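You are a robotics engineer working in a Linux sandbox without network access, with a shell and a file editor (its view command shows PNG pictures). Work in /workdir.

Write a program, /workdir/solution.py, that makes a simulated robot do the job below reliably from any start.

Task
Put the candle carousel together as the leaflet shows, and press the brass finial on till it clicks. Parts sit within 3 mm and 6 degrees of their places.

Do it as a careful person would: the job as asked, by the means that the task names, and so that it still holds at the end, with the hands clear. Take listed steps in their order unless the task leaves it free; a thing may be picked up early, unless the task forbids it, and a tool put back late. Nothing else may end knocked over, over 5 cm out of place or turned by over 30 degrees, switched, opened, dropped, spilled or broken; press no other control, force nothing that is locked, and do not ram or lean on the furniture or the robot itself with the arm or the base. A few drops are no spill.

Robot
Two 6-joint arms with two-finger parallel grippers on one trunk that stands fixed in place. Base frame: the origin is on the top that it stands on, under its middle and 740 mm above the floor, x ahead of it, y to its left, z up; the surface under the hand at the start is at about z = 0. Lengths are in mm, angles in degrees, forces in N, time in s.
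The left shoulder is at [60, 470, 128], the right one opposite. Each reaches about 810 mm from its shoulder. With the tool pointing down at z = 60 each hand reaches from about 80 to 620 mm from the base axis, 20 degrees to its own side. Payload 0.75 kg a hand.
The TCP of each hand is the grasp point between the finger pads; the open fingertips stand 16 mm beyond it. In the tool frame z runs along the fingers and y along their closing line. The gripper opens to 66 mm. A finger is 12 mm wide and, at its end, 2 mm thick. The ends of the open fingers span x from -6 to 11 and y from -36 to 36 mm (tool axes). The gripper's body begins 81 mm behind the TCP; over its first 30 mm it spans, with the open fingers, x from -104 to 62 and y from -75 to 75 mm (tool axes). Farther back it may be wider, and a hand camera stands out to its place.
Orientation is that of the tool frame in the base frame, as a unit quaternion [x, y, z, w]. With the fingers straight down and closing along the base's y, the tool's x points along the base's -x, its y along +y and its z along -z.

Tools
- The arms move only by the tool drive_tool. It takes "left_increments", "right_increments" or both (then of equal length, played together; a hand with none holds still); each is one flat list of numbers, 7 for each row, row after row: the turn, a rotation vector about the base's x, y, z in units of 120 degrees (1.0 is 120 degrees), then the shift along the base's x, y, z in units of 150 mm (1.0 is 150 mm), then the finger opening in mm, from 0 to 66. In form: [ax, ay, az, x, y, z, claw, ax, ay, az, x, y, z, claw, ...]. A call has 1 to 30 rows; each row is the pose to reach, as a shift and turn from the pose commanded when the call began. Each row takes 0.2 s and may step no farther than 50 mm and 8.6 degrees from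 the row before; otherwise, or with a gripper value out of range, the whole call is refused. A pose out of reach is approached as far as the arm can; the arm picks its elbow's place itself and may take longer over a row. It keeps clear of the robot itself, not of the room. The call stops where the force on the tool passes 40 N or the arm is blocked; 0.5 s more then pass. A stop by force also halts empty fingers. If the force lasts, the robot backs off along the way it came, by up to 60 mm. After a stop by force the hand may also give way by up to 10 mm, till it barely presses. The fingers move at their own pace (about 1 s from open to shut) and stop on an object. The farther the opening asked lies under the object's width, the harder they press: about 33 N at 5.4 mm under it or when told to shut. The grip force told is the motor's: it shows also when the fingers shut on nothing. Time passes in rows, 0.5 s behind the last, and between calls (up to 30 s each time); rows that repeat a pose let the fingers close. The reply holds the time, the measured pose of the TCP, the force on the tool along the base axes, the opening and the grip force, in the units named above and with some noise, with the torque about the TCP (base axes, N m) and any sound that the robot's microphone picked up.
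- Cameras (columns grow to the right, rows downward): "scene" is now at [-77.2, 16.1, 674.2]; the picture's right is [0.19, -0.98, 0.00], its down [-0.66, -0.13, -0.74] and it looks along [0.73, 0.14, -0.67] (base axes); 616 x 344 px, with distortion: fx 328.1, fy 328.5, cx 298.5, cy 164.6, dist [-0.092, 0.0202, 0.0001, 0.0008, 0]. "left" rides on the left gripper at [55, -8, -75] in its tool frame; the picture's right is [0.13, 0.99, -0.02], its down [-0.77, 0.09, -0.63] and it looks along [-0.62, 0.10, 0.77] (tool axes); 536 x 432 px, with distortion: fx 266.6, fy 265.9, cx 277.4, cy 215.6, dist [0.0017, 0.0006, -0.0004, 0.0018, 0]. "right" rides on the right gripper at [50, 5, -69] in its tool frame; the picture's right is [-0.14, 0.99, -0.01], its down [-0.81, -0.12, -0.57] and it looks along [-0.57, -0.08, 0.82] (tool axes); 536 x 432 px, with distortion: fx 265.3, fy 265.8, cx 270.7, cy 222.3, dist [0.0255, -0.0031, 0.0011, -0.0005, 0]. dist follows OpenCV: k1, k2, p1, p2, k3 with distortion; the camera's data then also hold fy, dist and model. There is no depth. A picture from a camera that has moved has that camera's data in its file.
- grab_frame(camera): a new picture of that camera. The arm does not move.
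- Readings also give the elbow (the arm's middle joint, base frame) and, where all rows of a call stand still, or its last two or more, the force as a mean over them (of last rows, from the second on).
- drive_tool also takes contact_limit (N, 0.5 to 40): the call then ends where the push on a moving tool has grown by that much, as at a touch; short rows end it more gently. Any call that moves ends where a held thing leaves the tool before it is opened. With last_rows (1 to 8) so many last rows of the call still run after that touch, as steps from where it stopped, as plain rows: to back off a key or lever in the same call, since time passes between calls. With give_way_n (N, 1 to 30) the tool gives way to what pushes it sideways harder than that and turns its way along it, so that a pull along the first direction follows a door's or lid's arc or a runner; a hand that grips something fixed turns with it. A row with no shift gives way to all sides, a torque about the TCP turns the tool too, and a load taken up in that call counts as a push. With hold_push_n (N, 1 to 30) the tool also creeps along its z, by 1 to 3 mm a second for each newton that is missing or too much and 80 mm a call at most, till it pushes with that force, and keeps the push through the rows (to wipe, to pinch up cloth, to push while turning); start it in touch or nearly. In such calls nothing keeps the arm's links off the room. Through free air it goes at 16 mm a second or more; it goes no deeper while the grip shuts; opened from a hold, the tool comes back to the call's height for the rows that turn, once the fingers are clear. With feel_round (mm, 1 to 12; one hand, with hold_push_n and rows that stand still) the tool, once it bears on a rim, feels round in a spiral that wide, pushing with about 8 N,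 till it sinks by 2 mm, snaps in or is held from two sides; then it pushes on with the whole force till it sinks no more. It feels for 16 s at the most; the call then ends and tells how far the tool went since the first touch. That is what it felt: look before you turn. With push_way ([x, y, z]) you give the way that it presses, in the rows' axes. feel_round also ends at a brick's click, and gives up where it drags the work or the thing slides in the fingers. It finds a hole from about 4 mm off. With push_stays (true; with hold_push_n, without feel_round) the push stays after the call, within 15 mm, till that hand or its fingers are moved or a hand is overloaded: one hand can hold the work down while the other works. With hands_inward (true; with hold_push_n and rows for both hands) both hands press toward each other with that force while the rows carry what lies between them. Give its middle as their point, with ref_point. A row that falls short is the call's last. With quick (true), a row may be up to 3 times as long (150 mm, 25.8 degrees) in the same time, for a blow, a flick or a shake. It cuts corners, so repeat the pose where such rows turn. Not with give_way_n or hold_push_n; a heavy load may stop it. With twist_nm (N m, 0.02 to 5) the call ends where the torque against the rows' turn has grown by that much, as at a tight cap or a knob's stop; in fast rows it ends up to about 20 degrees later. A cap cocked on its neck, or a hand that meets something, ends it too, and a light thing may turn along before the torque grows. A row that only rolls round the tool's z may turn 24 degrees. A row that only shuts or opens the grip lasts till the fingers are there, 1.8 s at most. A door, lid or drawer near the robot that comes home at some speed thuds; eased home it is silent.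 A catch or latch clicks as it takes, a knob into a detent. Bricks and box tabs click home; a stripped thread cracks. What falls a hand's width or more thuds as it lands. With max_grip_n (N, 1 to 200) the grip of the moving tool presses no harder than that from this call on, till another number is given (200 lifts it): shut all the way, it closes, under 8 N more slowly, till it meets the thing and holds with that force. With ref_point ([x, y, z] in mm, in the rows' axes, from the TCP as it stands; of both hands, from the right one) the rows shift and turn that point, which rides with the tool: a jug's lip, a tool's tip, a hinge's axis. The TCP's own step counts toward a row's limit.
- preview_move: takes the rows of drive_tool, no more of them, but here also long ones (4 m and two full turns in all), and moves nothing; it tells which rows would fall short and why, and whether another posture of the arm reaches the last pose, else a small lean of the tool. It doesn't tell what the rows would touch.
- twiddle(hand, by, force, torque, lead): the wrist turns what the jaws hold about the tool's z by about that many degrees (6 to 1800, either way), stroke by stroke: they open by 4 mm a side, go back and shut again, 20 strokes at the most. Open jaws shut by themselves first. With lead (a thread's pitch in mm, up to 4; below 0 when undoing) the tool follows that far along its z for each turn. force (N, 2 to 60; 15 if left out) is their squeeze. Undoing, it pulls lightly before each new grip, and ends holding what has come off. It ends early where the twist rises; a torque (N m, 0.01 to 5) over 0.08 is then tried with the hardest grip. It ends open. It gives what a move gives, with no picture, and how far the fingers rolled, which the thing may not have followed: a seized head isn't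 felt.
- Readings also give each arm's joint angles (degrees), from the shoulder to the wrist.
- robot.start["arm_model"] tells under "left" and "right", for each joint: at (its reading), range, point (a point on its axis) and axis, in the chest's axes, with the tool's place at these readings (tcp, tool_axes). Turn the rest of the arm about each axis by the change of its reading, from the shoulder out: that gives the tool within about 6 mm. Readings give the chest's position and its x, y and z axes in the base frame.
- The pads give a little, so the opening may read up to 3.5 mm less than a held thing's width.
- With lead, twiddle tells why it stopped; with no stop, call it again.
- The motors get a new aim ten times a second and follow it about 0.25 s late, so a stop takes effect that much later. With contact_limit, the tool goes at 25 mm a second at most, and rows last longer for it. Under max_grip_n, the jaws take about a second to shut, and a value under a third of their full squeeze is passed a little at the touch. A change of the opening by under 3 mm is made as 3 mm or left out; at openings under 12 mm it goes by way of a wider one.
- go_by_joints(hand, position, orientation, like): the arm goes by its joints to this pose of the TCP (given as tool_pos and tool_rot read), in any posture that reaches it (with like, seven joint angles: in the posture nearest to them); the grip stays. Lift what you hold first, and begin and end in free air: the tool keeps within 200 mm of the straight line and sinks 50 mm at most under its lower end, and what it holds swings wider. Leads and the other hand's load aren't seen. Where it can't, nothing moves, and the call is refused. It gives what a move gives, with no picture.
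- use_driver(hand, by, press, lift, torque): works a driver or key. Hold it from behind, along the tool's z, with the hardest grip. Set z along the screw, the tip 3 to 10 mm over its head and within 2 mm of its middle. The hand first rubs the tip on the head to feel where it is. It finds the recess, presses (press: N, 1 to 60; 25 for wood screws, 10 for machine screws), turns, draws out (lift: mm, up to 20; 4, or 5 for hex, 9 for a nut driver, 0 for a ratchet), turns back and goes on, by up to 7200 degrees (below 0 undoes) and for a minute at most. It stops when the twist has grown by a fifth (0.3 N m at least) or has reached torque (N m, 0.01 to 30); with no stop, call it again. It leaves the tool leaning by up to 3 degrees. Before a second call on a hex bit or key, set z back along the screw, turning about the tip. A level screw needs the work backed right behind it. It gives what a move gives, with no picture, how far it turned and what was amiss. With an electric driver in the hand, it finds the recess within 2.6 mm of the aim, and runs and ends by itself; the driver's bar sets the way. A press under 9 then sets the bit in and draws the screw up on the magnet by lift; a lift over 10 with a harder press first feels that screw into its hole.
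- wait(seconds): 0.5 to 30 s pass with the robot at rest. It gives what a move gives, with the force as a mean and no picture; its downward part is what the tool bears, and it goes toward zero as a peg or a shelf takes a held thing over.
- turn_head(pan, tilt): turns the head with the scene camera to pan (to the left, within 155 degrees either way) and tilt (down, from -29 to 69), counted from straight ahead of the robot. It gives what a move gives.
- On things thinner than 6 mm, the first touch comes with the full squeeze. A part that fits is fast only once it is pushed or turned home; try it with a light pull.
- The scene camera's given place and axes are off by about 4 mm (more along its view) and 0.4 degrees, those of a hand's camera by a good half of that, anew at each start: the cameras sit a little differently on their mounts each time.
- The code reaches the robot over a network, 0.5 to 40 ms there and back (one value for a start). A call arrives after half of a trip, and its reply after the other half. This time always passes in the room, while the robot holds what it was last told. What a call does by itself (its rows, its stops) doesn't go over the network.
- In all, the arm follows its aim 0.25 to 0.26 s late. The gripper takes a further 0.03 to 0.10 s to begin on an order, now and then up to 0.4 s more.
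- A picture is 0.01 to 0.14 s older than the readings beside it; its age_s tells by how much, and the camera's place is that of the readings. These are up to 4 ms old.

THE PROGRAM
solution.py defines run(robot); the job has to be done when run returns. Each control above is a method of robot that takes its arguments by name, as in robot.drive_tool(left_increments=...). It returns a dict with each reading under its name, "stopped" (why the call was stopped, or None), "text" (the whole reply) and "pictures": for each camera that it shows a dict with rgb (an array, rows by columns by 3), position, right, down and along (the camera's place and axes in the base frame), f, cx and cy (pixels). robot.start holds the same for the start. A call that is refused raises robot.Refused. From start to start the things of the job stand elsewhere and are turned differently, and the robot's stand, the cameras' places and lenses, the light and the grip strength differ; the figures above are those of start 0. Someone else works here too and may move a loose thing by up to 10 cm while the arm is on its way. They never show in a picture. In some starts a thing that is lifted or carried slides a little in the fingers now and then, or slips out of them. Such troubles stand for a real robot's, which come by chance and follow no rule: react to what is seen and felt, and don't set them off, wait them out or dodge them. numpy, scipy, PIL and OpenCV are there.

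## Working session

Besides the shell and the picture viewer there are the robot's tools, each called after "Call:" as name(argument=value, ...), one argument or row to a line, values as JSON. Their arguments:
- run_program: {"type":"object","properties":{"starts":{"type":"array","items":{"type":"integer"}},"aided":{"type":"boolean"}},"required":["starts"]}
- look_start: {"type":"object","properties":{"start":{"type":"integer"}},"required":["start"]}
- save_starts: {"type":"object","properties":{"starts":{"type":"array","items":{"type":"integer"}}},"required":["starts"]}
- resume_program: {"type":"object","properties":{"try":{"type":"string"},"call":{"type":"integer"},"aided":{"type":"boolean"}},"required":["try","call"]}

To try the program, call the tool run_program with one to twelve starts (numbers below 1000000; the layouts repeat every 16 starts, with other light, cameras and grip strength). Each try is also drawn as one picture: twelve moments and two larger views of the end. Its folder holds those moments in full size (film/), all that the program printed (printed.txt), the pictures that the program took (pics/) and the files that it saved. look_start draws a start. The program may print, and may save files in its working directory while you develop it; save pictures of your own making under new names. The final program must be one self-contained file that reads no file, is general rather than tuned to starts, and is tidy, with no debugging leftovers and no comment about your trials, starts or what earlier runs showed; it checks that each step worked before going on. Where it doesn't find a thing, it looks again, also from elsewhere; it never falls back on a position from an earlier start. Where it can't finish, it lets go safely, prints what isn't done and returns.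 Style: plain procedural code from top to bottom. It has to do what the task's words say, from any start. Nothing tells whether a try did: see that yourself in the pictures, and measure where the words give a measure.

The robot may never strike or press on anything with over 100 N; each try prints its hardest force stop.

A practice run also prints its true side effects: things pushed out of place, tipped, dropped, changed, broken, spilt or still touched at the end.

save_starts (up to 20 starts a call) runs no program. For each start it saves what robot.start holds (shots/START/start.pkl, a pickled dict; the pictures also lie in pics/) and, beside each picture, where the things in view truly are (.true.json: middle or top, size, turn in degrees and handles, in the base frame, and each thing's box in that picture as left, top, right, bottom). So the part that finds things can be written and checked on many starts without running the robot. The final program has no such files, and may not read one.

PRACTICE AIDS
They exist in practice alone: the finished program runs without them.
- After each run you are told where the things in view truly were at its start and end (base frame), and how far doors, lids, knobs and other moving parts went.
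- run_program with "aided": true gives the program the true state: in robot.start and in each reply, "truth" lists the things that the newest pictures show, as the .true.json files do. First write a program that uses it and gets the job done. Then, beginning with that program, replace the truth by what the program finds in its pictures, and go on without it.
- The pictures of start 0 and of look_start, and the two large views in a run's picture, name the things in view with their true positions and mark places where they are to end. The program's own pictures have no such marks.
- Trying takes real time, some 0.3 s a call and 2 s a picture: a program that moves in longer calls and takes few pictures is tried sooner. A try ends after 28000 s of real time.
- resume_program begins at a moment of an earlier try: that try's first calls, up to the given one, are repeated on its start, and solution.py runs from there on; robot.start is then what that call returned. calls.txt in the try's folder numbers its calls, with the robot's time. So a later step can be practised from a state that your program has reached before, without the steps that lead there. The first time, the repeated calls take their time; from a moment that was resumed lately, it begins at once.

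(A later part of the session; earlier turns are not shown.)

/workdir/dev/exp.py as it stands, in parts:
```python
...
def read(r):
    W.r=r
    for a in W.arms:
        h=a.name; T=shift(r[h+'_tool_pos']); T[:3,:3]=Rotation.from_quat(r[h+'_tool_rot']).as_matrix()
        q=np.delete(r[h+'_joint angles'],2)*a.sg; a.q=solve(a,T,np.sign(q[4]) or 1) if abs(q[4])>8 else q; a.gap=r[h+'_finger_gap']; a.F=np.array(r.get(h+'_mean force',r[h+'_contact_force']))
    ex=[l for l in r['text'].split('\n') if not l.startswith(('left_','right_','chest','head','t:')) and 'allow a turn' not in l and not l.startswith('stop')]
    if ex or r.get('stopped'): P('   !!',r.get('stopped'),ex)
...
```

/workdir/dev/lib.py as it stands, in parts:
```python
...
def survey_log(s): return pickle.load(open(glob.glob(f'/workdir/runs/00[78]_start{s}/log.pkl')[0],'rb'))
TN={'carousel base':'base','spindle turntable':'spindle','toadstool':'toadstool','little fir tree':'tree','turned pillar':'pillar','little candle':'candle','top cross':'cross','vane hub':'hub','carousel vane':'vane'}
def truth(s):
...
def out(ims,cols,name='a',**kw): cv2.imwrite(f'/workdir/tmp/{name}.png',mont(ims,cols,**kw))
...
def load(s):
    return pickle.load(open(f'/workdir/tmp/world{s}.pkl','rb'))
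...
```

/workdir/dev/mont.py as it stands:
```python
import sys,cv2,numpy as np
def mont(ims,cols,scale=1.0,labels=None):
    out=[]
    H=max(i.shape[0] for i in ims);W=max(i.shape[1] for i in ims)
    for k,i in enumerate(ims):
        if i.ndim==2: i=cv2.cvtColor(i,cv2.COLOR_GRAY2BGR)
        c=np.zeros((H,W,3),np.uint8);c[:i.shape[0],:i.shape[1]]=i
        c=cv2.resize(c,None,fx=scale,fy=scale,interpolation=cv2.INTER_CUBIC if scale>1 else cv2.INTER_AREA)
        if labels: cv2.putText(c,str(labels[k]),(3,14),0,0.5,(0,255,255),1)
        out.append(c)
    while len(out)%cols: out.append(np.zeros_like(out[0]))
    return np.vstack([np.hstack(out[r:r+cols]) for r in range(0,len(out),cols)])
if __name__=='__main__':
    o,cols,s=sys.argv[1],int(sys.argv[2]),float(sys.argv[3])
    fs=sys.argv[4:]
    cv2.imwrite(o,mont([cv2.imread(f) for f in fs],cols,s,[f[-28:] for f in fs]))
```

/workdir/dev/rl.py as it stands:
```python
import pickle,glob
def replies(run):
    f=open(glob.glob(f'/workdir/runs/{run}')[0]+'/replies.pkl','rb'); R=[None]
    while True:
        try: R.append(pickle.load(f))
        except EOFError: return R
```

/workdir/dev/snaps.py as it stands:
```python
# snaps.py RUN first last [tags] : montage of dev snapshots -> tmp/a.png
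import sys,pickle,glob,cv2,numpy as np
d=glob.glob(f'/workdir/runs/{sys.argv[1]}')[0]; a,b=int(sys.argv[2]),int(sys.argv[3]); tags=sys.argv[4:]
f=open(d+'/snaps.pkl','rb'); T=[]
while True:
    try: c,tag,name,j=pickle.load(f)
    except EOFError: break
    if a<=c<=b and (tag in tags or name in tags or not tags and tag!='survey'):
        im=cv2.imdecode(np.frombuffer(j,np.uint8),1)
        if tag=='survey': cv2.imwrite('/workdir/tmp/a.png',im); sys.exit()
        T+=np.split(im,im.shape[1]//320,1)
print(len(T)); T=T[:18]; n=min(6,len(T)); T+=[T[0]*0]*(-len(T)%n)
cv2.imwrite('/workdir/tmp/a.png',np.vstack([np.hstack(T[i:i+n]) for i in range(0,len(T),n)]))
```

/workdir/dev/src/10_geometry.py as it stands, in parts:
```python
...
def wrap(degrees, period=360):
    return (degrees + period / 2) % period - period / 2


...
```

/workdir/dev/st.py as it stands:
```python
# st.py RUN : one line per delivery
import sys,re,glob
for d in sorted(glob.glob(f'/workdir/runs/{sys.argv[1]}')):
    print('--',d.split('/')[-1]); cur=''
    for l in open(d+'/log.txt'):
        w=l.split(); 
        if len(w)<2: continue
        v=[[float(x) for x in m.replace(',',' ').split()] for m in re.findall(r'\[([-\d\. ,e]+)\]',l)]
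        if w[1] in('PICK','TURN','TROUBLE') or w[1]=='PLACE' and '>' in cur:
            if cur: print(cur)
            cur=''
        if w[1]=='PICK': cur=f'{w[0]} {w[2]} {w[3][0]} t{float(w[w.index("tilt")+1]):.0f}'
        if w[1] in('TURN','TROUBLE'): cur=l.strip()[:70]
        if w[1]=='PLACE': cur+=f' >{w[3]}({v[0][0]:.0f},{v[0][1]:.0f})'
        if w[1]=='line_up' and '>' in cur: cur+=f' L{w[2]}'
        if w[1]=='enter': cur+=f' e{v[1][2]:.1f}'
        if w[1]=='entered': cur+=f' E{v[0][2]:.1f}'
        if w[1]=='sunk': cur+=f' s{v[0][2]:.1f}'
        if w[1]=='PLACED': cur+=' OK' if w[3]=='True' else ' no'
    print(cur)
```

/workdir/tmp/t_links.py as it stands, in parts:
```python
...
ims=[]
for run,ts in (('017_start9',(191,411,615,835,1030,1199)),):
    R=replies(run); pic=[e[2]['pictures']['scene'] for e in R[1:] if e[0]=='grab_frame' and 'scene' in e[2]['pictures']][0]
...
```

View /workdir/tmp/a.png

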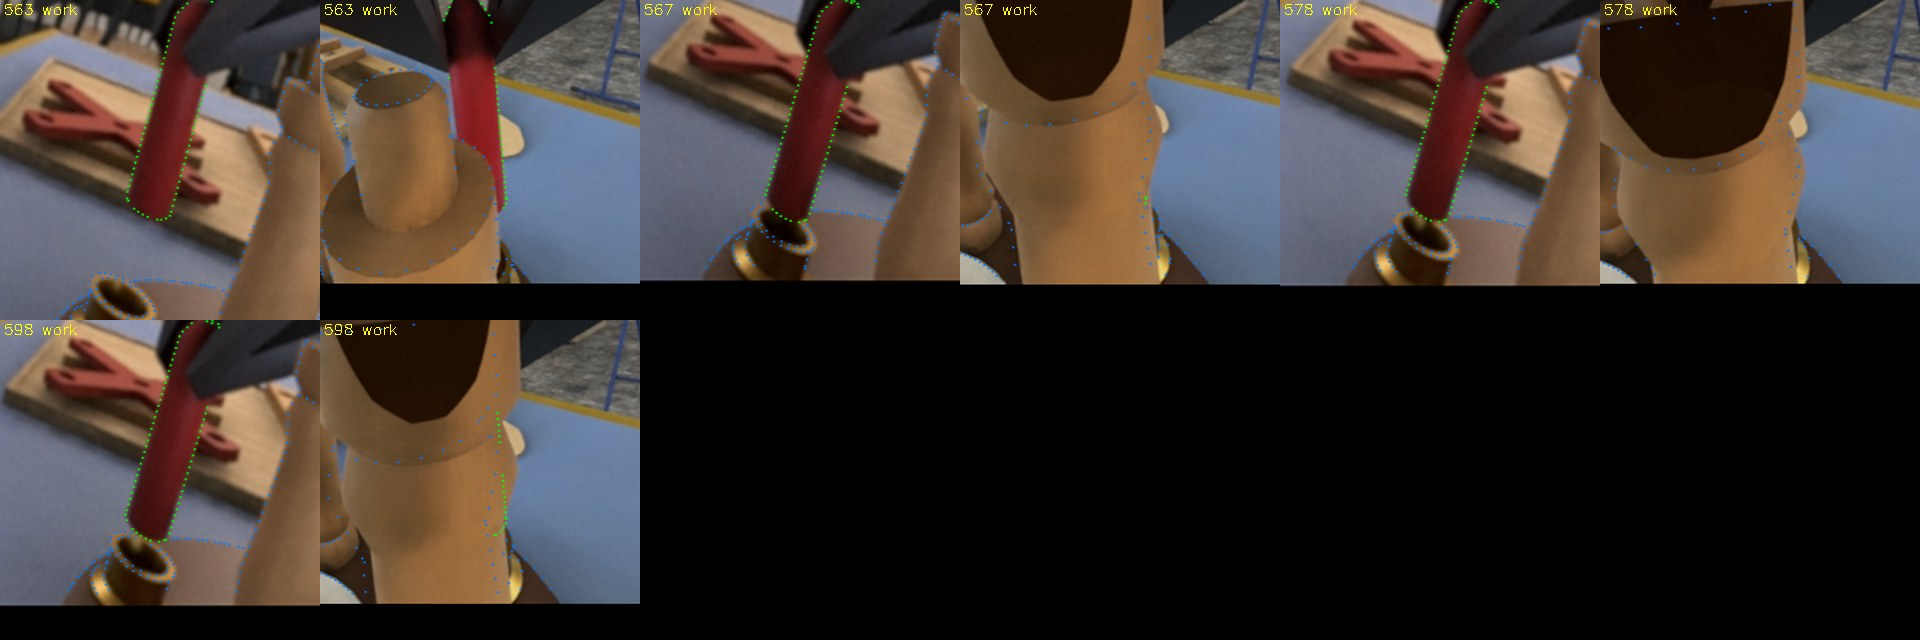

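```bash
cd /workdir; cat >> dev/rl.py <<'E'
def picfiles(run):
    """call number -> picture file"""
    import json,os
    d=glob.glob(f'/workdir/runs/{run}')[0]; R=replies(run); out={}
    fs=[(f[:-5]+'.png',json.load(open(f))['position']) for f in sorted(glob.glob(d+'/pics/*.json')) if 'true' not in f]
    for i,e in enumerate(R):
        if e and e[0]=='grab_frame':
            (c,p),=e[2]['pictures'].items()
            m=[f for f in fs if c in f[0].split('/')[-1] and list(f[1])==list(p['position'])]
            if m: out[i]=m[0][0]; fs.remove(m[0])
    return out
E
python3 - <<'E'
exec(open('/workdir/dev/lib.py').read()); from rl import *
P=picfiles('017_start0'); print(len(P),[k for k in P if 560<k<780])
ims=[cv2.imread(P[k])[::-1,::-1] for k in (577,597,[k for k in P if 660<k<700 and 'left' in P[k]][-1])]
out([(255*(i/255.)**.6).astype(np.uint8) for i in ims],3)
E
```

```text
244 [562, 563, 566, 567, 577, 578, 597, 598, 612, 613, 618, 619, 628, 629, 651, 653, 655, 657, 661, 662, 666, 669, 670, 673, 674, 693, 694, 712, 713, 731, 732, 751, 752, 761, 762, 770, 771, 774, 776, 778]
```

View /workdir/tmp/a.png

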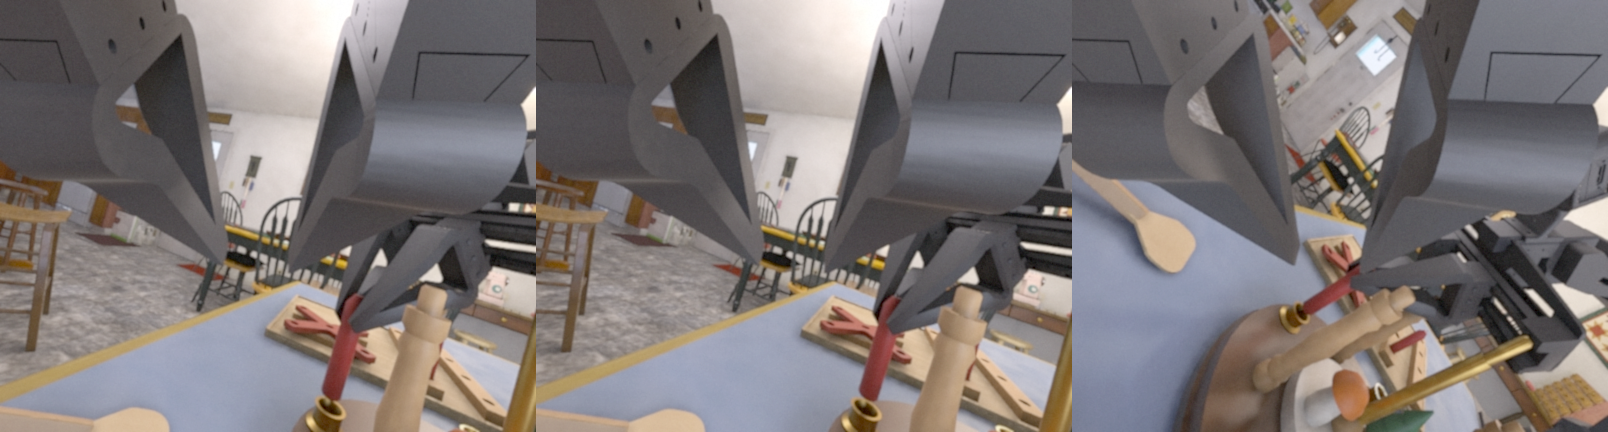

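```bash
cd /workdir; L=runs/017_start9/log.txt; awk -F'[# ]' '$2>=788 && $2<=796 || $2>=879 && $2<=888|| $2>=1000' $L | grep -v "track vane\|swing"| cut -c1-150; L=runs/017_start3/log.txt;  awk -F'[# ]' '$2>=893 && $2<=902' $L | cut -c1-150;  grep "False" runs/017_start3/log.txt | grep "track base"
python3 - <<'E'
exec(open('/workdir/dev/lib.py').read()); from rl import *
for run in ('017_start9','017_start3'):
    R=replies(run); last=None; o=[]
    for i,e in enumerate(R):
        if e and e[0]=='grab_frame' and i>(700 if '9' in run else 850):
            T={t['name']:t for t in (e[2]['truth'] if isinstance(e[2]['truth'],list) else e[2]['truth']['things'])}
            if 'vane hub' in T and 'spindle turntable' in T:
                if last is None: print(T['vane hub'],T['spindle turntable'])
                k=[x for x in T['vane hub'] if 'turn' in x or 'yaw' in x][0]; v=(round(T['vane hub'][k]),round(T['spindle turntable'][k]))
                if last is None or abs(v[0]-last[0])+abs(v[1]-last[1])>2: o.append(f'{i}:{v[0]}/{v[1]}'); last=v
    print(' '.join(o))
E
```

```text
#788 track base True 0.78 252 [ 0.05 -0.23  0.    0.   -0.    0.  ]
#788 track spindle True 0.75 128 [-0.12  0.17 -0.01  0.1   0.27 -0.08]
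#788 track hub True 0.73 170 [0.05 0.15 0.02 0.   1.07 0.55]
#788 settle vane [0.32 0.13 0.39] 3.13 -1.18
#788 PLACED vane True
#788 === step 36 t 928.60 real 1463 cpu 149 size 97.98 seated 15 unknown []
#788 TURN 76.16 left 6.91
#792 glide left [  2.  -3. -43.] err [-0.7  -1.17 -0.03] F [1.7, -0.4, 2.7]
#792 line_up 0 [0.72 1.2  0.04]
#794 glide left [ 0.  0. 20.] err [-0.22  0.78 -0.38] F [-4.3, 7.4, -2.8]
#795 glide left [-7. 10. 25.] err [0.21 0.22 1.52] F [0.8, -1.8, -3.0]
#796 track base True 0.77 95 [ 0.36  0.22 -0.   -0.   -0.    0.06]
#796 track spindle True 0.61 61 [-0.22  0.21  0.01 -0.19 -0.06  0.43]
#796 track hub True 0.68 110 [-0.36  0.71  0.05 -0.9  -0.42 -7.98]
#796 === step 37 t 943.50 real 1482 cpu 150 size 97.98 seated 15 unknown []
#796 PICK vane left [408. 328.  20.] 0.84 [-23.  11. 116.  -1.  54. -27.] tilt 0.00 [27.43 -0.    6.37] 37.17 11.92 32.00
#879 track base True 0.76 150 [ 0.18  0.06 -0.    0.    0.   -0.04]
#879 track spindle True 0.78 56 [-0.01  0.2   0.02  0.21 -0.    0.38]
#879 track hub True 0.74 76 [ 0.18 -0.77  0.02  0.97  0.16 -0.43]
#879 settle vane [0.21 0.25 0.22] 2.39 -0.41
#879 PLACED vane True
#879 === step 41 t 1033.40 real 1599 cpu 156 size 97.96 seated 17 unknown []
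#879 TURN 125.23 left 6.91
#883 glide left [ -0.   0. -41.] err [-0.66 -0.2  -0.2 ] F [0.3, -1.8, 3.1]
#883 line_up 0 [0.68 0.24 0.21]
#886 glide left [ 0.  0. 20.] err [-0.1   0.38 -1.68] F [-5.8, 7.2, -3.9]
#887 glide left [-7. 10. 25.] err [ 0.62 -0.29  0.92] F [1.2, -2.5, -1.7]
#888 track base True 0.76 93 [ 0.64  0.17 -0.    0.   -0.   -0.04]
#888 track spindle True 0.62 59 [-0.33  0.    0.   -0.37 -0.05 -0.09]
#888 track hub True 0.61 78 [ 0.85  0.08 -0.02 -0.13  0.82 -9.01]
#888 === step 42 t 1053.70 real 1648 cpu 158 size 97.96 seated 17 unknown []
#888 PICK vane left [550. 337.  20.] 0.86 [-17.  29.  87.   1.  58. -21.] tilt 6.00 [27.43  0.    6.37] 37.17 11.73 32.00
#1000 track base True 0.72 70 [ 0.03  0.2  -0.    0.    0.   -0.15]
#1000 track spindle True 0.78 58 [-0.08 -0.23  0.02  0.27 -0.4  -0.72]
#1000 track hub True 0.72 54 [ 0.9   1.09 -0.07 -0.59  0.45  0.2 ]
#1000 track finial True 0.65 112 [-0.32  0.06  0.21 -0.05  0.41  0.27]
#1002 line_up 2 [ 0.15 -0.12  0.19]
#1003 enter [0. 0. 0.] [ 0.26  0.06 -5.02] F [-5.2, 3.9, -0.5]
#1005 track base True 0.74 66 [-0.04 -0.04 -0.    0.    0.   -0.04]
#1005 track spindle True 0.87 44 [-0.04 -0.14  0.    0.09 -0.2   0.32]
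#1005 track hub True 0.79 59 [ 0.63  0.36 -0.02 -0.25  0.21 -0.6 ]
#1005 track finial True 0.61 89 [-0.58  0.01 -0.02  0.05  0.83 -0.07]
#1005 entered [-0.27 -0.12 -5.02] 0.82
#1006 glide left [ 0.  0. -8.] err [-0.08 -1.34  3.57] F [2.9, -0.6, 6.4]
#1006 sunk [1.06 0.56 2.11] F [2.9, -0.6, 6.4]
#1007 sunk [1.68 0.88 1.91] F [1.6, 0.9, 10.5]
#1008 sunk [2.07 1.15 1.8 ] F [2.0, 0.0, 16.3]
#1009   text ['heard: snap']
#1009 sunk [1.23 1.58 0.41] F [4.0, 0.1, 19.8]
#1010 sunk [-1.02  0.93 -7.16] F [4.0, -2.3, 23.8]
#1014 glide left [ 0.  0. 49.] err [ 0.09 -0.11  0.02] F [0.7, 0.3, -3.3]
#1016 track base True 0.67 68 [-0.09 -0.05 -0.    0.    0.   -0.1 ]
#1016 track spindle True 0.83 44 [ 0.02  0.04  0.    0.08 -0.17 -0.01]
#1016 track hub True 0.52 29 [ 0.26  0.3   0.   -0.21  0.2  -0.06]
#1016 track finial True 0.39 85 [-1.1   0.4   5.94  1.9  -2.   -0.95]
#1016 settle finial [ 0.61 -0.76 -0.59] 2.41 -0.00
#1016 track finial True 0.69 99 [-0.91  0.18  0.54  0.03 -2.25  3.01]
#1016 PLACED finial True
#1016 === step 49 t 1199.20 real 1881 cpu 169 size 97.91 seated 20 unknown []
#893 swing left [  0. -29. 108.   0.  81.   0.] err [ 0.   -0.09 -0.32 -0.22 -0.1   0.36]
#895 swing right [50. 37. 31.  1. 54. 57.] err [ 0.01  0.01  0.2  -0.07  0.05 -0.02]
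#896 swing right [49. 35. 39. 36. 93. 36.] err [-0.05 -0.61  0.94 -0.03 -0.73 -0.04]
#897 swing right [ 39.  41.  35.  36.  93. -70.] err [-0.01 -0.14  0.22  0.18  0.08  0.34]
#898 glide right [  1.   0. -50.] err [-0.14 -0.79  1.25] F [8.6, 7.2, 1.9]
#898 line_up 0 [ 0.14  0.8  -1.25]
#900 glide right [ 0.  0. 20.] err [-0.24  0.18  0.61] F [-0.3, 0.3, -3.5]
#901 glide right [-0.  0. 28.] err [-0.47 -0.52 -4.3 ] F [-4.8, -4.1, -2.5]
#902 track base False 0.00 0 [-0.  0.  0. -0. -0. -0.]
#902 TROUBLE the base is not where it was
#902 === step 32 t 1132.70 real 1735 cpu 203 size 102.56 seated 14 unknown []
#33 track base False 0.38 319 [-0.  0.  0. -0. -0.  0.]
#902 track base False 0.00 0 [-0.  0.  0. -0. -0. -0.]
#972 track base False 0.00 0 [-0. -0.  0. -0. -0. -0.]
#1033 track base False 0.00 0 [ 0.  0.  0.  0. -0. -0.]
#1050 track base False 0.35 136 [-0. -0.  0. -0.  0.  0.]
#1063 track base False 0.39 168 [0. 0. 0. 0. 0. 0.]
#1087 track base False 0.00 0 [ 0. -0.  0. -0.  0. -0.]
#1092 track base False 0.38 190 [ 0. -0.  0. -0.  0. -0.]
#1098 track base False 0.40 167 [ 0. -0.  0. -0. -0. -0.]
#1104 track base False 0.36 191 [-0.  0.  0.  0. -0. -0.]
#1108 track base False 0.35 191 [-0.  0.  0.  0. -0.  0.]
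#1119 track base False 0.32 117 [ 0. -0.  0. -0.  0. -0.]
#1161 track base False 0.00 0 [ 0.  0.  0. -0.  0.  0.]
{'name': 'vane hub', 'centre': [391.0, 90.0, 169.0], 'size': [52.0, 52.0, 16.0], 'yaw': 51.0, 'tilt': 1, 'foot_top_z': [160.0, 177.0]} {'name': 'spindle turntable', 'centre': [391.0, 91.0, 93.0], 'size': [92.0, 92.0, 149.0], 'yaw': 42.0, 'tilt': 0, 'foot_top_z': [18.0, 168.0]}
707:51/42 796:124/42 888:-116/42 928:-57/42 1015:-63/41
{'name': 'vane hub', 'centre': [442.0, -65.0, 155.0], 'size': [54.0, 54.0, 16.0], 'yaw': -65.0, 'tilt': 0, 'foot_top_z': [147.0, 163.0]} {'name': 'spindle turntable', 'centre': [442.0, -65.0, 96.0], 'size': [96.0, 96.0, 156.0], 'yaw': 30.0, 'tilt': 0, 'foot_top_z': [19.0, 174.0]}
855:-65/30 902:-112/30 972:-171/30 1033:129/30 1161:179/30
```

```bash
cd /workdir
grep "still toadstool\|still tree\|still spindle\|find toad" runs/017_start1/log.txt | tr '\n' ';'; echo; grep "still vane\|still hub\|find vane\|settle vane" runs/017_start3/log.txt | awk -F'[# ]' '$2>900' | sed 's/still //' | tr '\n' ';'; echo; grep -h "still" runs/017_start*/log.txt | awk '$(NF)>=50 && $(NF-1)<0.36' | sed 's/still //' | tr '\n' ';'; python3 dev/snaps.py 017_start3 1030 1050 survey
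```

```text
#44 find toadstool [528. 487.  26.] 0.29 0.78 142 0.75;#55 still spindle 0.78 370;#55 still toadstool 0.70 72;#73 still spindle 0.65 190;#73 still toadstool 0.79 209;#746 still spindle 0.57 414;#746 still toadstool 0.22 82;#746 still tree 0.35 133;#761 still spindle 0.60 562;#761 still tree 0.45 107;#788 still spindle 0.69 427;#788 still tree 0.45 41;
#913 vane tray 0.55 725;#913 hub 0.72 189;#913 vane 0.53 107;#913 vane 0.59 128;#913 vane 0.60 116;#913 vane 0.68 193;#913 vane 0.70 266;#913 vane 0.57 215;#960 settle vane [-0.05  0.03  0.48] 2.74 0.17;#982 vane tray 0.54 756;#982 hub 0.60 89;#982 vane 0.50 123;#982 vane 0.70 207;#982 vane 0.48 206;#982 vane 0.59 163;#982 vane 0.66 178;#982 vane 0.56 128;#1025 settle vane [ 0.77 -0.67  0.38] 3.90 0.07;#1043 vane tray 0.56 872;#1043 hub 0.60 119;#1043 vane 0.62 187;#1043 vane 0.41 226;#1043 vane 0.15 156;#1043 vane 0.65 161;#1043 vane 0.68 326;#1043 vane 0.51 128;#1058 vane tray 0.55 1003;#1058 hub 0.64 157;#1058 vane 0.53 233;#1058 vane 0.31 199;#1058 vane 0.61 226;#1058 vane 0.72 223;#1058 vane 0.61 271;#1073 vane tray 0.57 904;#1073 hub 0.63 135;#1073 vane 0.38 145;#1073 vane 0.23 209;#1073 vane 0.69 161;#1073 vane 0.73 273;#1073 vane 0.57 211;#1098 vane tray 0.49 608;#1098 hub 0.48 67;#1098 vane 0.60 64;#1098 vane 0.63 78;#1098 vane 0.39 103;#1112 vane tray 0.50 701;#1112 hub 0.51 114;#1112 vane 0.51 153;#1112 vane 0.45 299;#1112 vane 0.64 170;#1127 vane tray 0.52 755;#1127 hub 0.59 91;#1127 vane 0.51 122;#1127 vane 0.58 107;#1127 vane 0.51 175;#1152 settle vane [0.46 0.28 0.31] 3.26 -0.14;
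#73 pillar 0.29 57;#73 pillar 0.35 62;#746 toadstool 0.22 82;#746 tree 0.35 133;#761 vane 0.25 129;#237 pillar 0.28 53;#291 pillar 0.34 69;#291 pillar 0.35 77;#91 tree 0.30 135;#175 pillar 0.29 68;#190 pillar 0.32 88;#1043 vane 0.15 156;#1058 vane 0.31 199;#1073 vane 0.23 209;#1112 toadstool 0.28 65;#83 base 0.09 1126;#194 tree 0.33 154;#669 tree 0.29 140;
```

View /workdir/tmp/a.png

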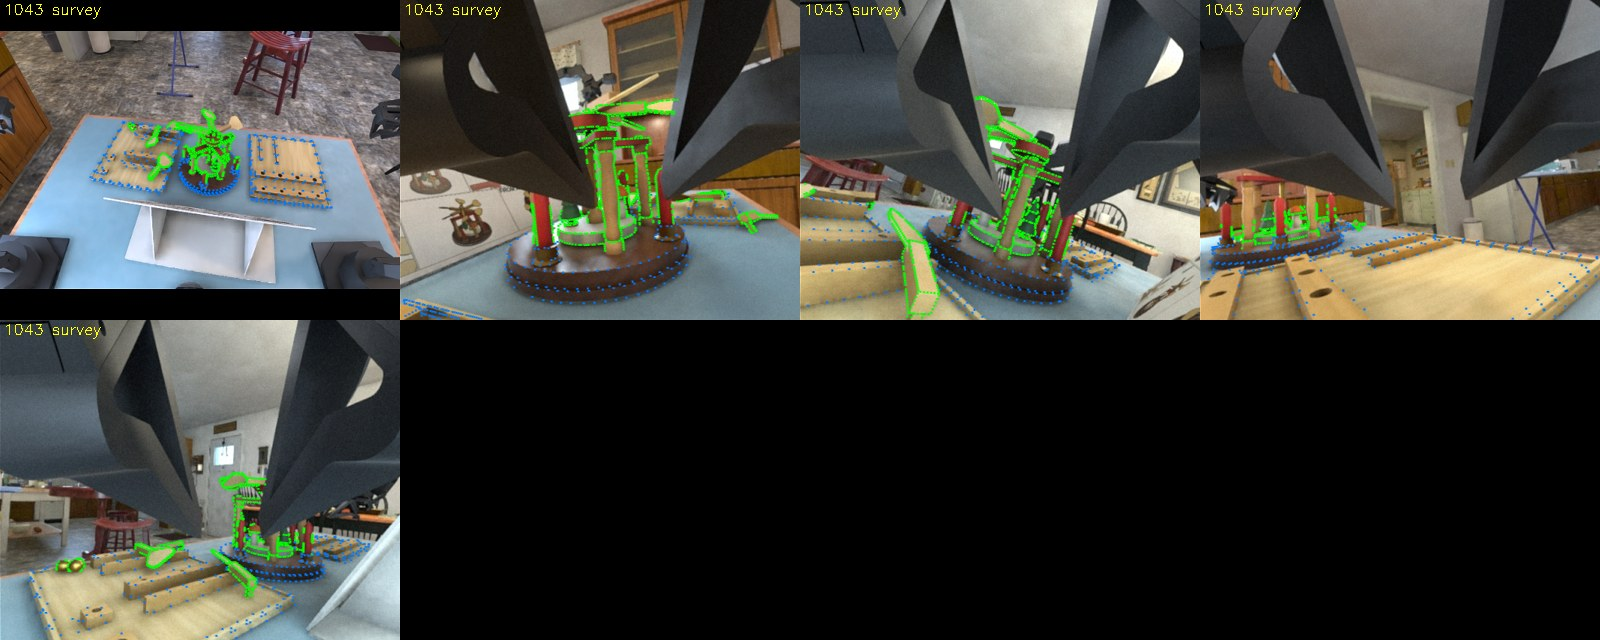

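```bash
cd /workdir; L=runs/017_start3/log.txt;  awk -F'[# ]' '$2>=1018 && $2<=1033' $L | grep -v "track [bs]" | cut -c1-150; python3 - <<'E'
exec(open('/workdir/dev/lib.py').read()); from rl import *
R=replies('017_start3'); P=picfiles('017_start3')
for i in [k for k in P if 890<k<1060]:
    print(i,[(round(t['yaw']),t['tilt']) for t in R[i][2]['truth'] if t['name']=='carousel vane' and t['centre'][2]>100],end='; ')
ims=[cv2.imread(P[k])[::-1,::-1] for k in (1024,1033)]
out([(255*(i/255.)**.6).astype(np.uint8) for i in ims],2)
R=replies('017_start9'); print(); print([(t['name'][-6:],t['centre'][2],t['tilt']) for t in R[1016][2]['truth']+R[1015][2]['truth']])
E
```

```text
#1018 track hub True 0.65 121 [-0.18 -0.3  -0.   -0.12  0.29  0.78]
#1018 track vane True 0.74 150 [ 0.24 -0.12  0.08 -0.13 -0.03 -0.37]
#1018 track vane True 0.66 131 [ 0.16  0.06 -0.08  0.09  0.1   0.17]
#1018 track vane True 0.63 224 [0.15 0.05 0.31 0.23 0.14 0.06]
#1018 entered [-0.14  0.71 -8.2 ] 0.42
#1019 glide left [-0. -0. -8.] err [ 0.51 -0.21  3.86] F [7.3, -11.2, 2.8]
#1019 sunk [-0.56  0.61  2.29] F [7.3, -11.2, 2.8]
#1020 sunk [-0.2   0.67 -1.24] F [-0.2, 1.0, 4.4]
#1023 glide left [-6.  8. 48.] err [ 0.11 -1.34 -1.58] F [-8.1, 10.0, -6.2]
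#1025 track hub True 0.69 227 [-0.31 -0.46 -0.   -0.44 -1.04  0.21]
#1025 track vane True 0.74 272 [ 0.17 -0.3   0.03 -0.06 -0.04 -0.47]
#1025 track vane True 0.65 141 [ 0.02  0.04  0.01  0.01 -0.03  0.1 ]
#1025 track vane True 0.56 243 [ 0.3  -1.5  -3.15 -4.14  1.82  0.32]
#1025 settle vane [ 0.77 -0.67  0.38] 3.90 0.07
#1025 track vane True 0.68 226 [ 0.03 -0.08  0.24 -0.02  1.99  0.2 ]
#1025 PLACED vane True
#1025 === step 37 t 1278.90 real 1906 cpu 217 size 102.55 seated 16 unknown []
#1025 TURN -63.83 right 7.19
#1026 swing left [  0. -29. 108.   0.  81.   0.] err [-0.02  0.1  -0.47 -0.08  0.3   0.22]
#1028 swing right [ 45.  36.  42.  14.  74. -25.] err [-0.08 -0.08  0.28  0.14 -0.04  0.1 ]
#1029 glide right [ -0.   1. -48.] err [-0.99  0.    0.13] F [7.8, 7.8, 1.9]
#1029 line_up 0 [ 0.99 -0.   -0.13]
#1031 glide right [ 0.  0. 20.] err [ 0.46 -0.47  0.65] F [-6.2, -7.5, -2.7]
#1032 glide right [-0. -0. 28.] err [-1.04 -0.77 -0.61] F [-6.7, -8.1, -4.8]
#1033 TROUBLE the base is not where it was
#1033 === step 38 t 1295.00 real 1928 cpu 218 size 102.55 seated 16 unknown []
891 []; 892 []; 902 []; 904 []; 906 []; 908 []; 910 []; 913 []; 916 []; 918 []; 927 []; 930 []; 934 []; 935 []; 938 []; 939 []; 953 []; 954 []; 959 []; 960 []; 972 []; 974 []; 976 []; 978 []; 980 []; 982 []; 987 []; 989 []; 998 []; 1000 []; 1003 [(128, 3)]; 1004 [(128, 3)]; 1007 [(129, 1)]; 1008 [(129, 1)]; 1017 [(130, 2)]; 1018 [(130, 2)]; 1024 [(130, 5)]; 1025 [(130, 5)]; 1033 [(69, 4)]; 1035 [(69, 4)]; 1037 [(69, 4)]; 1039 [(69, 4)]; 1041 [(69, 4)]; 1043 [(69, 4)]; 1046 [(69, 4)]; 1048 [(69, 4)]; 1050 [(69, 4), (3, 3)]; 1052 [(69, 4), (3, 3)]; 1054 [(69, 4)]; 1056 [(69, 4)]; 1058 [(69, 4)]; 
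[('l base', 15.0, 0), ('pillar', 68.0, 0), ('candle', 53.0, 1), ('pillar', 68.0, 0), ('candle', 53.0, 1), ('pillar', 68.0, 0), ('candle', 53.0, 1), ('pillar', 68.0, 0), ('candle', 53.0, 1), ('ntable', 93.0, 0), (' cross', 123.0, 0), ('r tree', 55.0, 0), ('dstool', 46.0, 0), ('ne hub', 148.0, 0), ('l vane', 157.0, 3), ('l vane', 157.0, 3), ('l base', 15.0, 0), ('pillar', 68.0, 0), ('candle', 53.0, 1), ('pillar', 68.0, 0), ('candle', 53.0, 1), ('pillar', 68.0, 0), ('candle', 53.0, 1), ('pillar', 68.0, 0), ('candle', 53.0, 1), ('ntable', 93.0, 0), (' cross', 123.0, 0), ('r tree', 55.0, 0), ('dstool', 46.0, 0), ('ne hub', 148.0, 0), ('l vane', 157.0, 3), ('l vane', 157.0, 3)]
```

View /workdir/tmp/a.png

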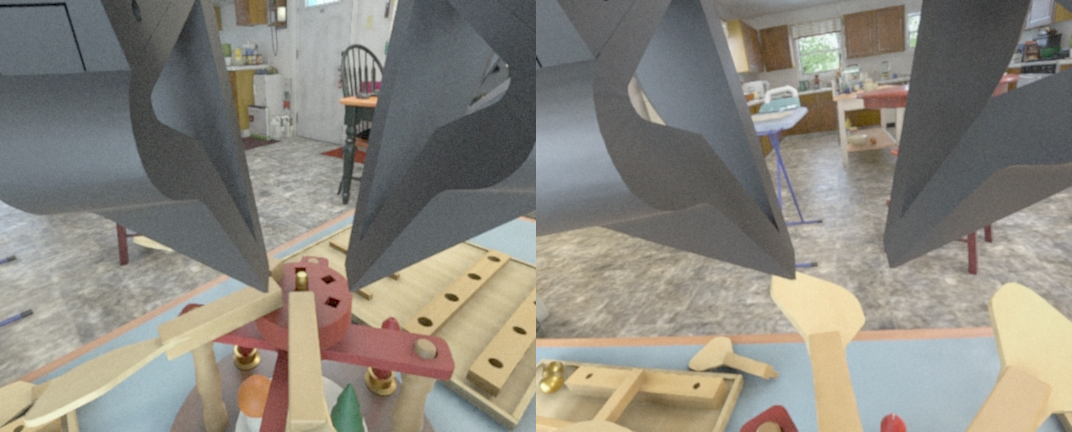

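```bash
cd /workdir; python3 - <<'E'
exec(open('/workdir/dev/lib.py').read()); from rl import *
for run,a in (('017_start9',730),('017_start3',880)):
    R=replies(run); last=None
    for i,e in enumerate(R):
        if i>a and e[0]=='grab_frame':
            h=[t for t in e[2]['truth'] if t['name']=='vane hub']
            if not h: continue
            v=[(round(wrap(t['yaw']-h[0]['yaw'])),t['tilt']) for t in e[2]['truth'] if t['name']=='carousel vane' and 100<t['centre'][2]<h[0]['centre'][2]+12]
            if v and v!=last: print(i,h[0]['tilt'],v,end='; '); last=v
    print()
E
awk -F'[# ]' '$2==796 || $2==888|| $2==928|| $2==1016|| $2==977' runs/017_start9/log.txt | grep "track vane"
```

```text
750 2 [(119, 5)]; 787 3 [(120, 6)]; 796 3 [(120, 5)]; 834 3 [(120, 6)]; 840 2 [(120, 4), (-60, 3)]; 872 2 [(120, 4), (-60, 2)]; 878 3 [(120, 4), (-61, 4)]; 888 3 [(120, 4), (-60, 6)]; 913 3 [(120, 3), (-61, 6)]; 919 2 [(120, 3), (-60, 5)]; 928 2 [(120, 3), (-61, 5)]; 960 1 [(120, 2), (-60, 4)]; 970 2 [(120, 3), (-60, 5)]; 976 0 [(120, 3), (-60, 3)]; 
1024 2 [(-60, 5)]; 1033 3 [(-60, 4)]; 1050 3 [(-60, 4), (-126, 3)]; 1054 3 [(-60, 4)]; 1063 3 [(-60, 4), (-126, 3)]; 1065 3 [(-60, 4)]; 1087 3 [(-60, 4), (-126, 3)]; 1092 3 [(-60, 4)]; 1094 3 [(-60, 4), (-126, 3)]; 1096 3 [(-60, 4)]; 1102 3 [(-60, 4), (-126, 3)]; 1104 3 [(-60, 4)]; 1151 3 [(-60, 5)]; 
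#796 track vane True 0.78 139 [ 0.2   1.41  0.2  -2.25 -0.67  2.03]
#796 track vane True 0.72 115 [-0.1   0.1  -0.37  0.37  0.99 -0.07]
#888 track vane True 0.57 112 [ 0.57  1.02  0.03 -1.02  0.49  1.94]
#888 track vane False 0.26 11 [ 0.  0.  0.  0. -0. -0.]
#888 track vane True 0.61 112 [ 0.23 -0.04 -0.45  0.47  1.21  0.38]
#888 track vane True 0.61 122 [-0.17  1.09  0.09 -1.34 -0.11  0.53]
#928 track vane True 0.47 144 [-0.96  1.02  0.38 -1.23 -1.78  4.9 ]
#928 track vane False 0.17 25 [ 0.  0.  0. -0.  0.  0.]
#928 track vane False 0.11 109 [-0. -0.  0.  0.  0.  0.]
#928 track vane True 0.44 50 [-0.33 -0.29  0.25  0.03 -0.66 -0.3 ]
#928 track vane False 0.16 140 [ 0. -0.  0.  0. -0. -0.]
#977 track vane True 0.70 307 [-0.02  0.05 -0.23  0.7   0.79 -0.7 ]
#977 track vane True 0.69 258 [ 0.1   0.26  0.04 -0.1  -0.05  0.31]
#977 track vane True 0.69 132 [ 0.01  0.18 -0.04 -0.02  0.03  0.14]
#977 track vane True 0.76 190 [-0.06  0.08 -0.11  0.    0.34  0.16]
#977 track vane True 0.74 106 [ 0.07  0.16 -0.02 -0.04  0.05  0.13]
#977 track vane True 0.72 217 [ 1.56  0.52  1.89  0.56  2.02 -0.61]
#977 track vane True 0.73 218 [ 0.35 -0.19  0.14  0.01  2.46  0.07]
#1016 track vane True 0.73 335 [ 0.16 -2.    0.02  0.54 -0.12 -5.72]
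#1016 track vane True 0.78 302 [ 0.01 -0.03 -0.06  0.13  0.3   0.11]
#1016 track vane True 0.72 150 [ 0.1   0.01 -0.03 -0.    0.02  0.06]
#1016 track vane True 0.76 35 [ 0.04  0.03 -0.02 -0.    0.02  0.01]
#1016 track vane True 0.56 57 [-0.01  0.02 -0.    0.01 -0.    0.03]
#1016 track vane True 0.73 270 [-0.    0.    0.02 -0.02 -0.08  0.04]
```

```bash
cd /workdir; awk -F'[# ]' '$2>=785 && $2<=856' runs/017_start3/log.txt | grep "enter\|line_up\|track hub\|track spindle" | cut -c1-110; awk -F'[# ]' '$2>=680 && $2<=710' runs/017_start9/log.txt | grep "enter\|line_up" | cut -c1-110; python3 dev/snaps.py 017_start3 785 815 work
```

```text
#787 track spindle True 0.81 179 [-0.14 -0.4   0.03 -0.16 -0.1  -0.94]
#787 track hub True 0.76 358 [-0.02  0.04 -0.07 -0.03  0.06  0.01]
#801 line_up 13 [ 0.62 -0.27 -2.57]
#802 enter [0. 0. 0.] [-2.28 -0.95 -0.81] F [-4.9, 8.2, 0.6]
#803 enter [0. 0. 0.] [-3.02 -0.98 -0.39] F [-3.8, 5.6, 2.8]
#806 track spindle True 0.81 173 [-0.03 -0.29  0.02 -0.01  0.09 -0.11]
#806 track hub True 0.78 350 [ 0.14 -0.05  0.25  0.06 -0.14  0.01]
#820 line_up 13 [0.54 1.09 0.7 ]
#821 enter [0. 0. 0.] [-2.15  0.45 -0.61] F [-6.3, 9.3, -0.3]
#822 enter [0. 0. 0.] [-2.81  0.37 -0.39] F [-0.9, 1.2, 4.0]
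#825 track spindle True 0.77 173 [-0.06 -0.25  0.03 -0.1   0.08  1.83]
#825 track hub True 0.77 356 [-0.04  0.08 -0.08  0.01 -0.3   0.13]
#828 line_up 3 [-0.22  0.18  0.52]
#829 enter [0.8 0.  0. ] [-2.63 -0.78 -0.53] F [-1.8, 1.0, 2.9]
#830 enter [0.8 0.  0. ] [-4.3 -1.3 -0.6] F [-7.8, 9.3, 0.6]
#833 track spindle True 0.80 174 [-0.08 -0.19  0.03  0.02 -0.06 -3.11]
#833 track hub True 0.78 342 [-0.12 -0.06  0.03  0.04 -0.08 -0.  ]
#847 line_up 13 [0.15 0.56 0.68]
#848 enter [0.  0.8 0. ] [-0.82 -1.23 -6.66] F [-8.1, 10.2, -4.2]
#850 track spindle True 0.84 146 [ 0.16 -0.31  0.04  0.3   0.33 -0.41]
#850 track hub True 0.77 366 [-0.07  0.11 -0.06  0.02 -0.01  0.  ]
#850 entered [ 0.17 -0.15 -6.87] 0.73
#856 track spindle True 0.75 154 [ 0.03 -0.02 -0.02 -0.45 -0.35 -0.13]
#856 track hub True 0.76 359 [ 0.06  0.34 -0.42 -0.24  0.37  2.06]
#856 track hub True 0.78 350 [ 0.29  0.08  0.48 -0.39  0.06  0.02]
#693 line_up 13 [-0.42 -0.22 -0.56]
#694 enter [0. 0. 0.] [-0.08 -0.06 -0.75] F [-3.7, 4.3, 2.2]
#695 enter [0. 0. 0.] [-0.34 -0.11 -0.76] F [-5.1, 4.7, 3.4]
#705 line_up 7 [ 0.18 -0.04 -0.  ]
#706 enter [0. 0. 0.] [ 0.09  0.56 -6.55] F [-4.5, 3.1, -0.9]
#708 entered [ 0.83  0.25 -6.46] 0.69
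4
```

View /workdir/tmp/a.png

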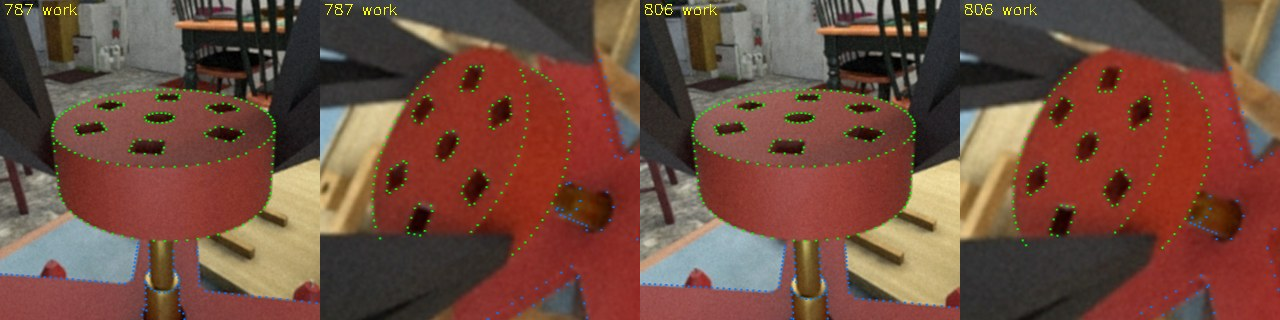

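```bash
cd /workdir; cat > tmp/t_dip.py <<'E'
exec(open('/workdir/dev/lib.py').read())
D=[]
for d in sorted(glob.glob('runs/017_start[0139]')):
    M=pickle.load(open(d+'/motion.pkl','rb'))
    for k,(h,st,goal,end,sides,lag_,n,free) in enumerate(M):
        if not free and list(sides)==[0,1,0,0,0,0] and M[k-1][7]: D.append((d[-1],k,h,st,goal,end,lag_))
A=np.array([e[5]-e[4] for e in D]); print(len(A),A.mean(0),A.std(0)); print(np.mean(abs(A)<.03,0)); print(np.corrcoef(A.T))
M=pickle.load(open('runs/017_start3/motion.pkl','rb'))
ks=[e[1] for e in D if e[0]=='3' and e[2]=='left']; print(ks)
k=ks[4]
for h,st,goal,end,sides,lag_,n,free in M[k-9:k+9]: print('want',goal-st,'got',end-st,'lag',lag_,free)
print(st)
E
python3 tmp/t_dip.py
```

```text
94 [-0.01 -0.09 -0.05  0.03 -0.07  0.02] [0.04 0.3  0.31 0.18 0.23 0.23]
[0.52 0.04 0.11 0.14 0.15 0.13]
[[ 1.   -0.1  -0.19 -0.48  0.15  0.56]
 [-0.1   1.   -0.48 -0.14  0.6  -0.18]
 [-0.19 -0.48  1.   -0.03 -0.76 -0.02]
 [-0.48 -0.14 -0.03  1.   -0.17 -0.45]
 [ 0.15  0.6  -0.76 -0.17  1.   -0.01]
 [ 0.56 -0.18 -0.02 -0.45 -0.01  1.  ]]
[46, 72, 86, 355, 372, 378, 395, 410, 440, 468, 487]
want [0.   0.   0.   0.   0.32 0.45] got [-0.03  0.04 -0.44  0.12  0.52  0.33] lag [-0.01  1.73  0.07  0.2   0.24 -0.44] True
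want [0.   0.   0.22 0.   0.   0.  ] got [0. 0. 0. 0. 0. 0.] lag [ 0.03  1.7   0.09  0.09  0.25 -0.1 ] True
want [0.   0.   0.22 0.   0.   0.  ] got [ 0.03 -0.02  0.11 -0.07 -0.11  0.2 ] lag [0.05 1.68 0.12 0.01 0.13 0.11] True
want [ 0.    0.    0.22  0.    0.   -0.2 ] got [-0.01 -0.01  0.76 -0.08 -0.52 -0.06] lag [ 0.01  1.68  0.75  0.   -0.28  0.3 ] True
want [ 0.   -0.24  0.    0.14  0.   -0.29] got [-0.08 -0.72  0.23  0.45 -0.23 -0.69] lag [-0.05  2.63  0.75  0.29  0.02 -0.21] True
want [0.   0.37 0.   0.   0.   0.  ] got [ 0.01  0.39  0.26 -0.08 -0.26  0.07] lag [ 0.04  0.3   0.78  0.04 -0.02 -0.06] True
want [ 0.   -0.14  0.    0.    0.    0.1 ] got [-0.04  0.1  -0.3  -0.18  0.03  0.43] lag [-0.01  3.24  0.22 -0.05  0.28 -0.02] True
want [ 0.   -0.24  0.33  0.29  0.   -0.31] got [ 0.01 -0.05  0.09 -0.06  0.06  0.02] lag [ 0.04  3.27  0.09 -0.3   0.3   0.42] True
want [ 0.   -0.16  0.18  0.32  0.   -0.3 ] got [ 0.03  0.06 -0.12 -0.08 -0.08  0.04] lag [ 0.05  3.35 -0.03 -0.46  0.17  0.55] True
want [0.   0.67 0.   0.   0.   0.  ] got [-0.04  0.3   0.25  0.2  -0.49 -0.25] lag [-0.01 -0.08  0.69  0.2  -0.25 -0.22] False
want [0.   0.42 0.   0.   0.   0.  ] got [ 0.01 -0.07  0.18 -0.06 -0.38  0.19] lag [ 0.04 -0.2   0.62 -0.06 -0.13  0.21] False
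want [-0.    0.29 -1.68 -0.01  1.39  0.02] got [-0.05  0.15 -0.92  0.25  0.75  0.07] lag [-0.02  0.14  1.48  0.27 -0.54 -0.22] False
want [ 0.   -0.65  0.87  0.53  0.   -2.05] got [-0.03 -1.34  1.79  0.65 -0.49 -2.33] lag [-0.    2.51  1.08 -0.07 -0.24  0.03] True
want [ 0.    0.44 -0.37  0.    0.    0.1 ] got [-0.01  0.35  0.01 -0.02 -0.46  0.25] lag [ 0.01  0.19  1.09 -0.01 -0.21 -0.11] True
want [ 0.   -0.13  0.11  0.    0.    0.13] got [ 0.    0.01 -0.09  0.05  0.11  0.16] lag [ 0.03  3.22  0.09  0.06  0.36 -0.2 ] True
want [0.   0.65 0.   0.   0.   0.  ] got [ 0.02  0.74 -0.6  -0.16 -0.07 -0.01] lag [ 0.04  0.35 -0.07 -0.15  0.18  0.  ] False
want [0.   0.43 0.   0.   0.   0.  ] got [-0.04  0.21 -0.21  0.22 -0.33 -0.14] lag [-0.01  0.04  0.31  0.24 -0.08 -0.13] False
want [-0.    0.29 -1.67 -0.02  1.39  0.05] got [ 0.    1.13 -2.88  0.1   1.96  0.14] lag [ 0.03  1.1  -0.37  0.31  0.67 -0.13] False
[-55.06  40.49  42.77   1.84  59.94  -1.78]
```

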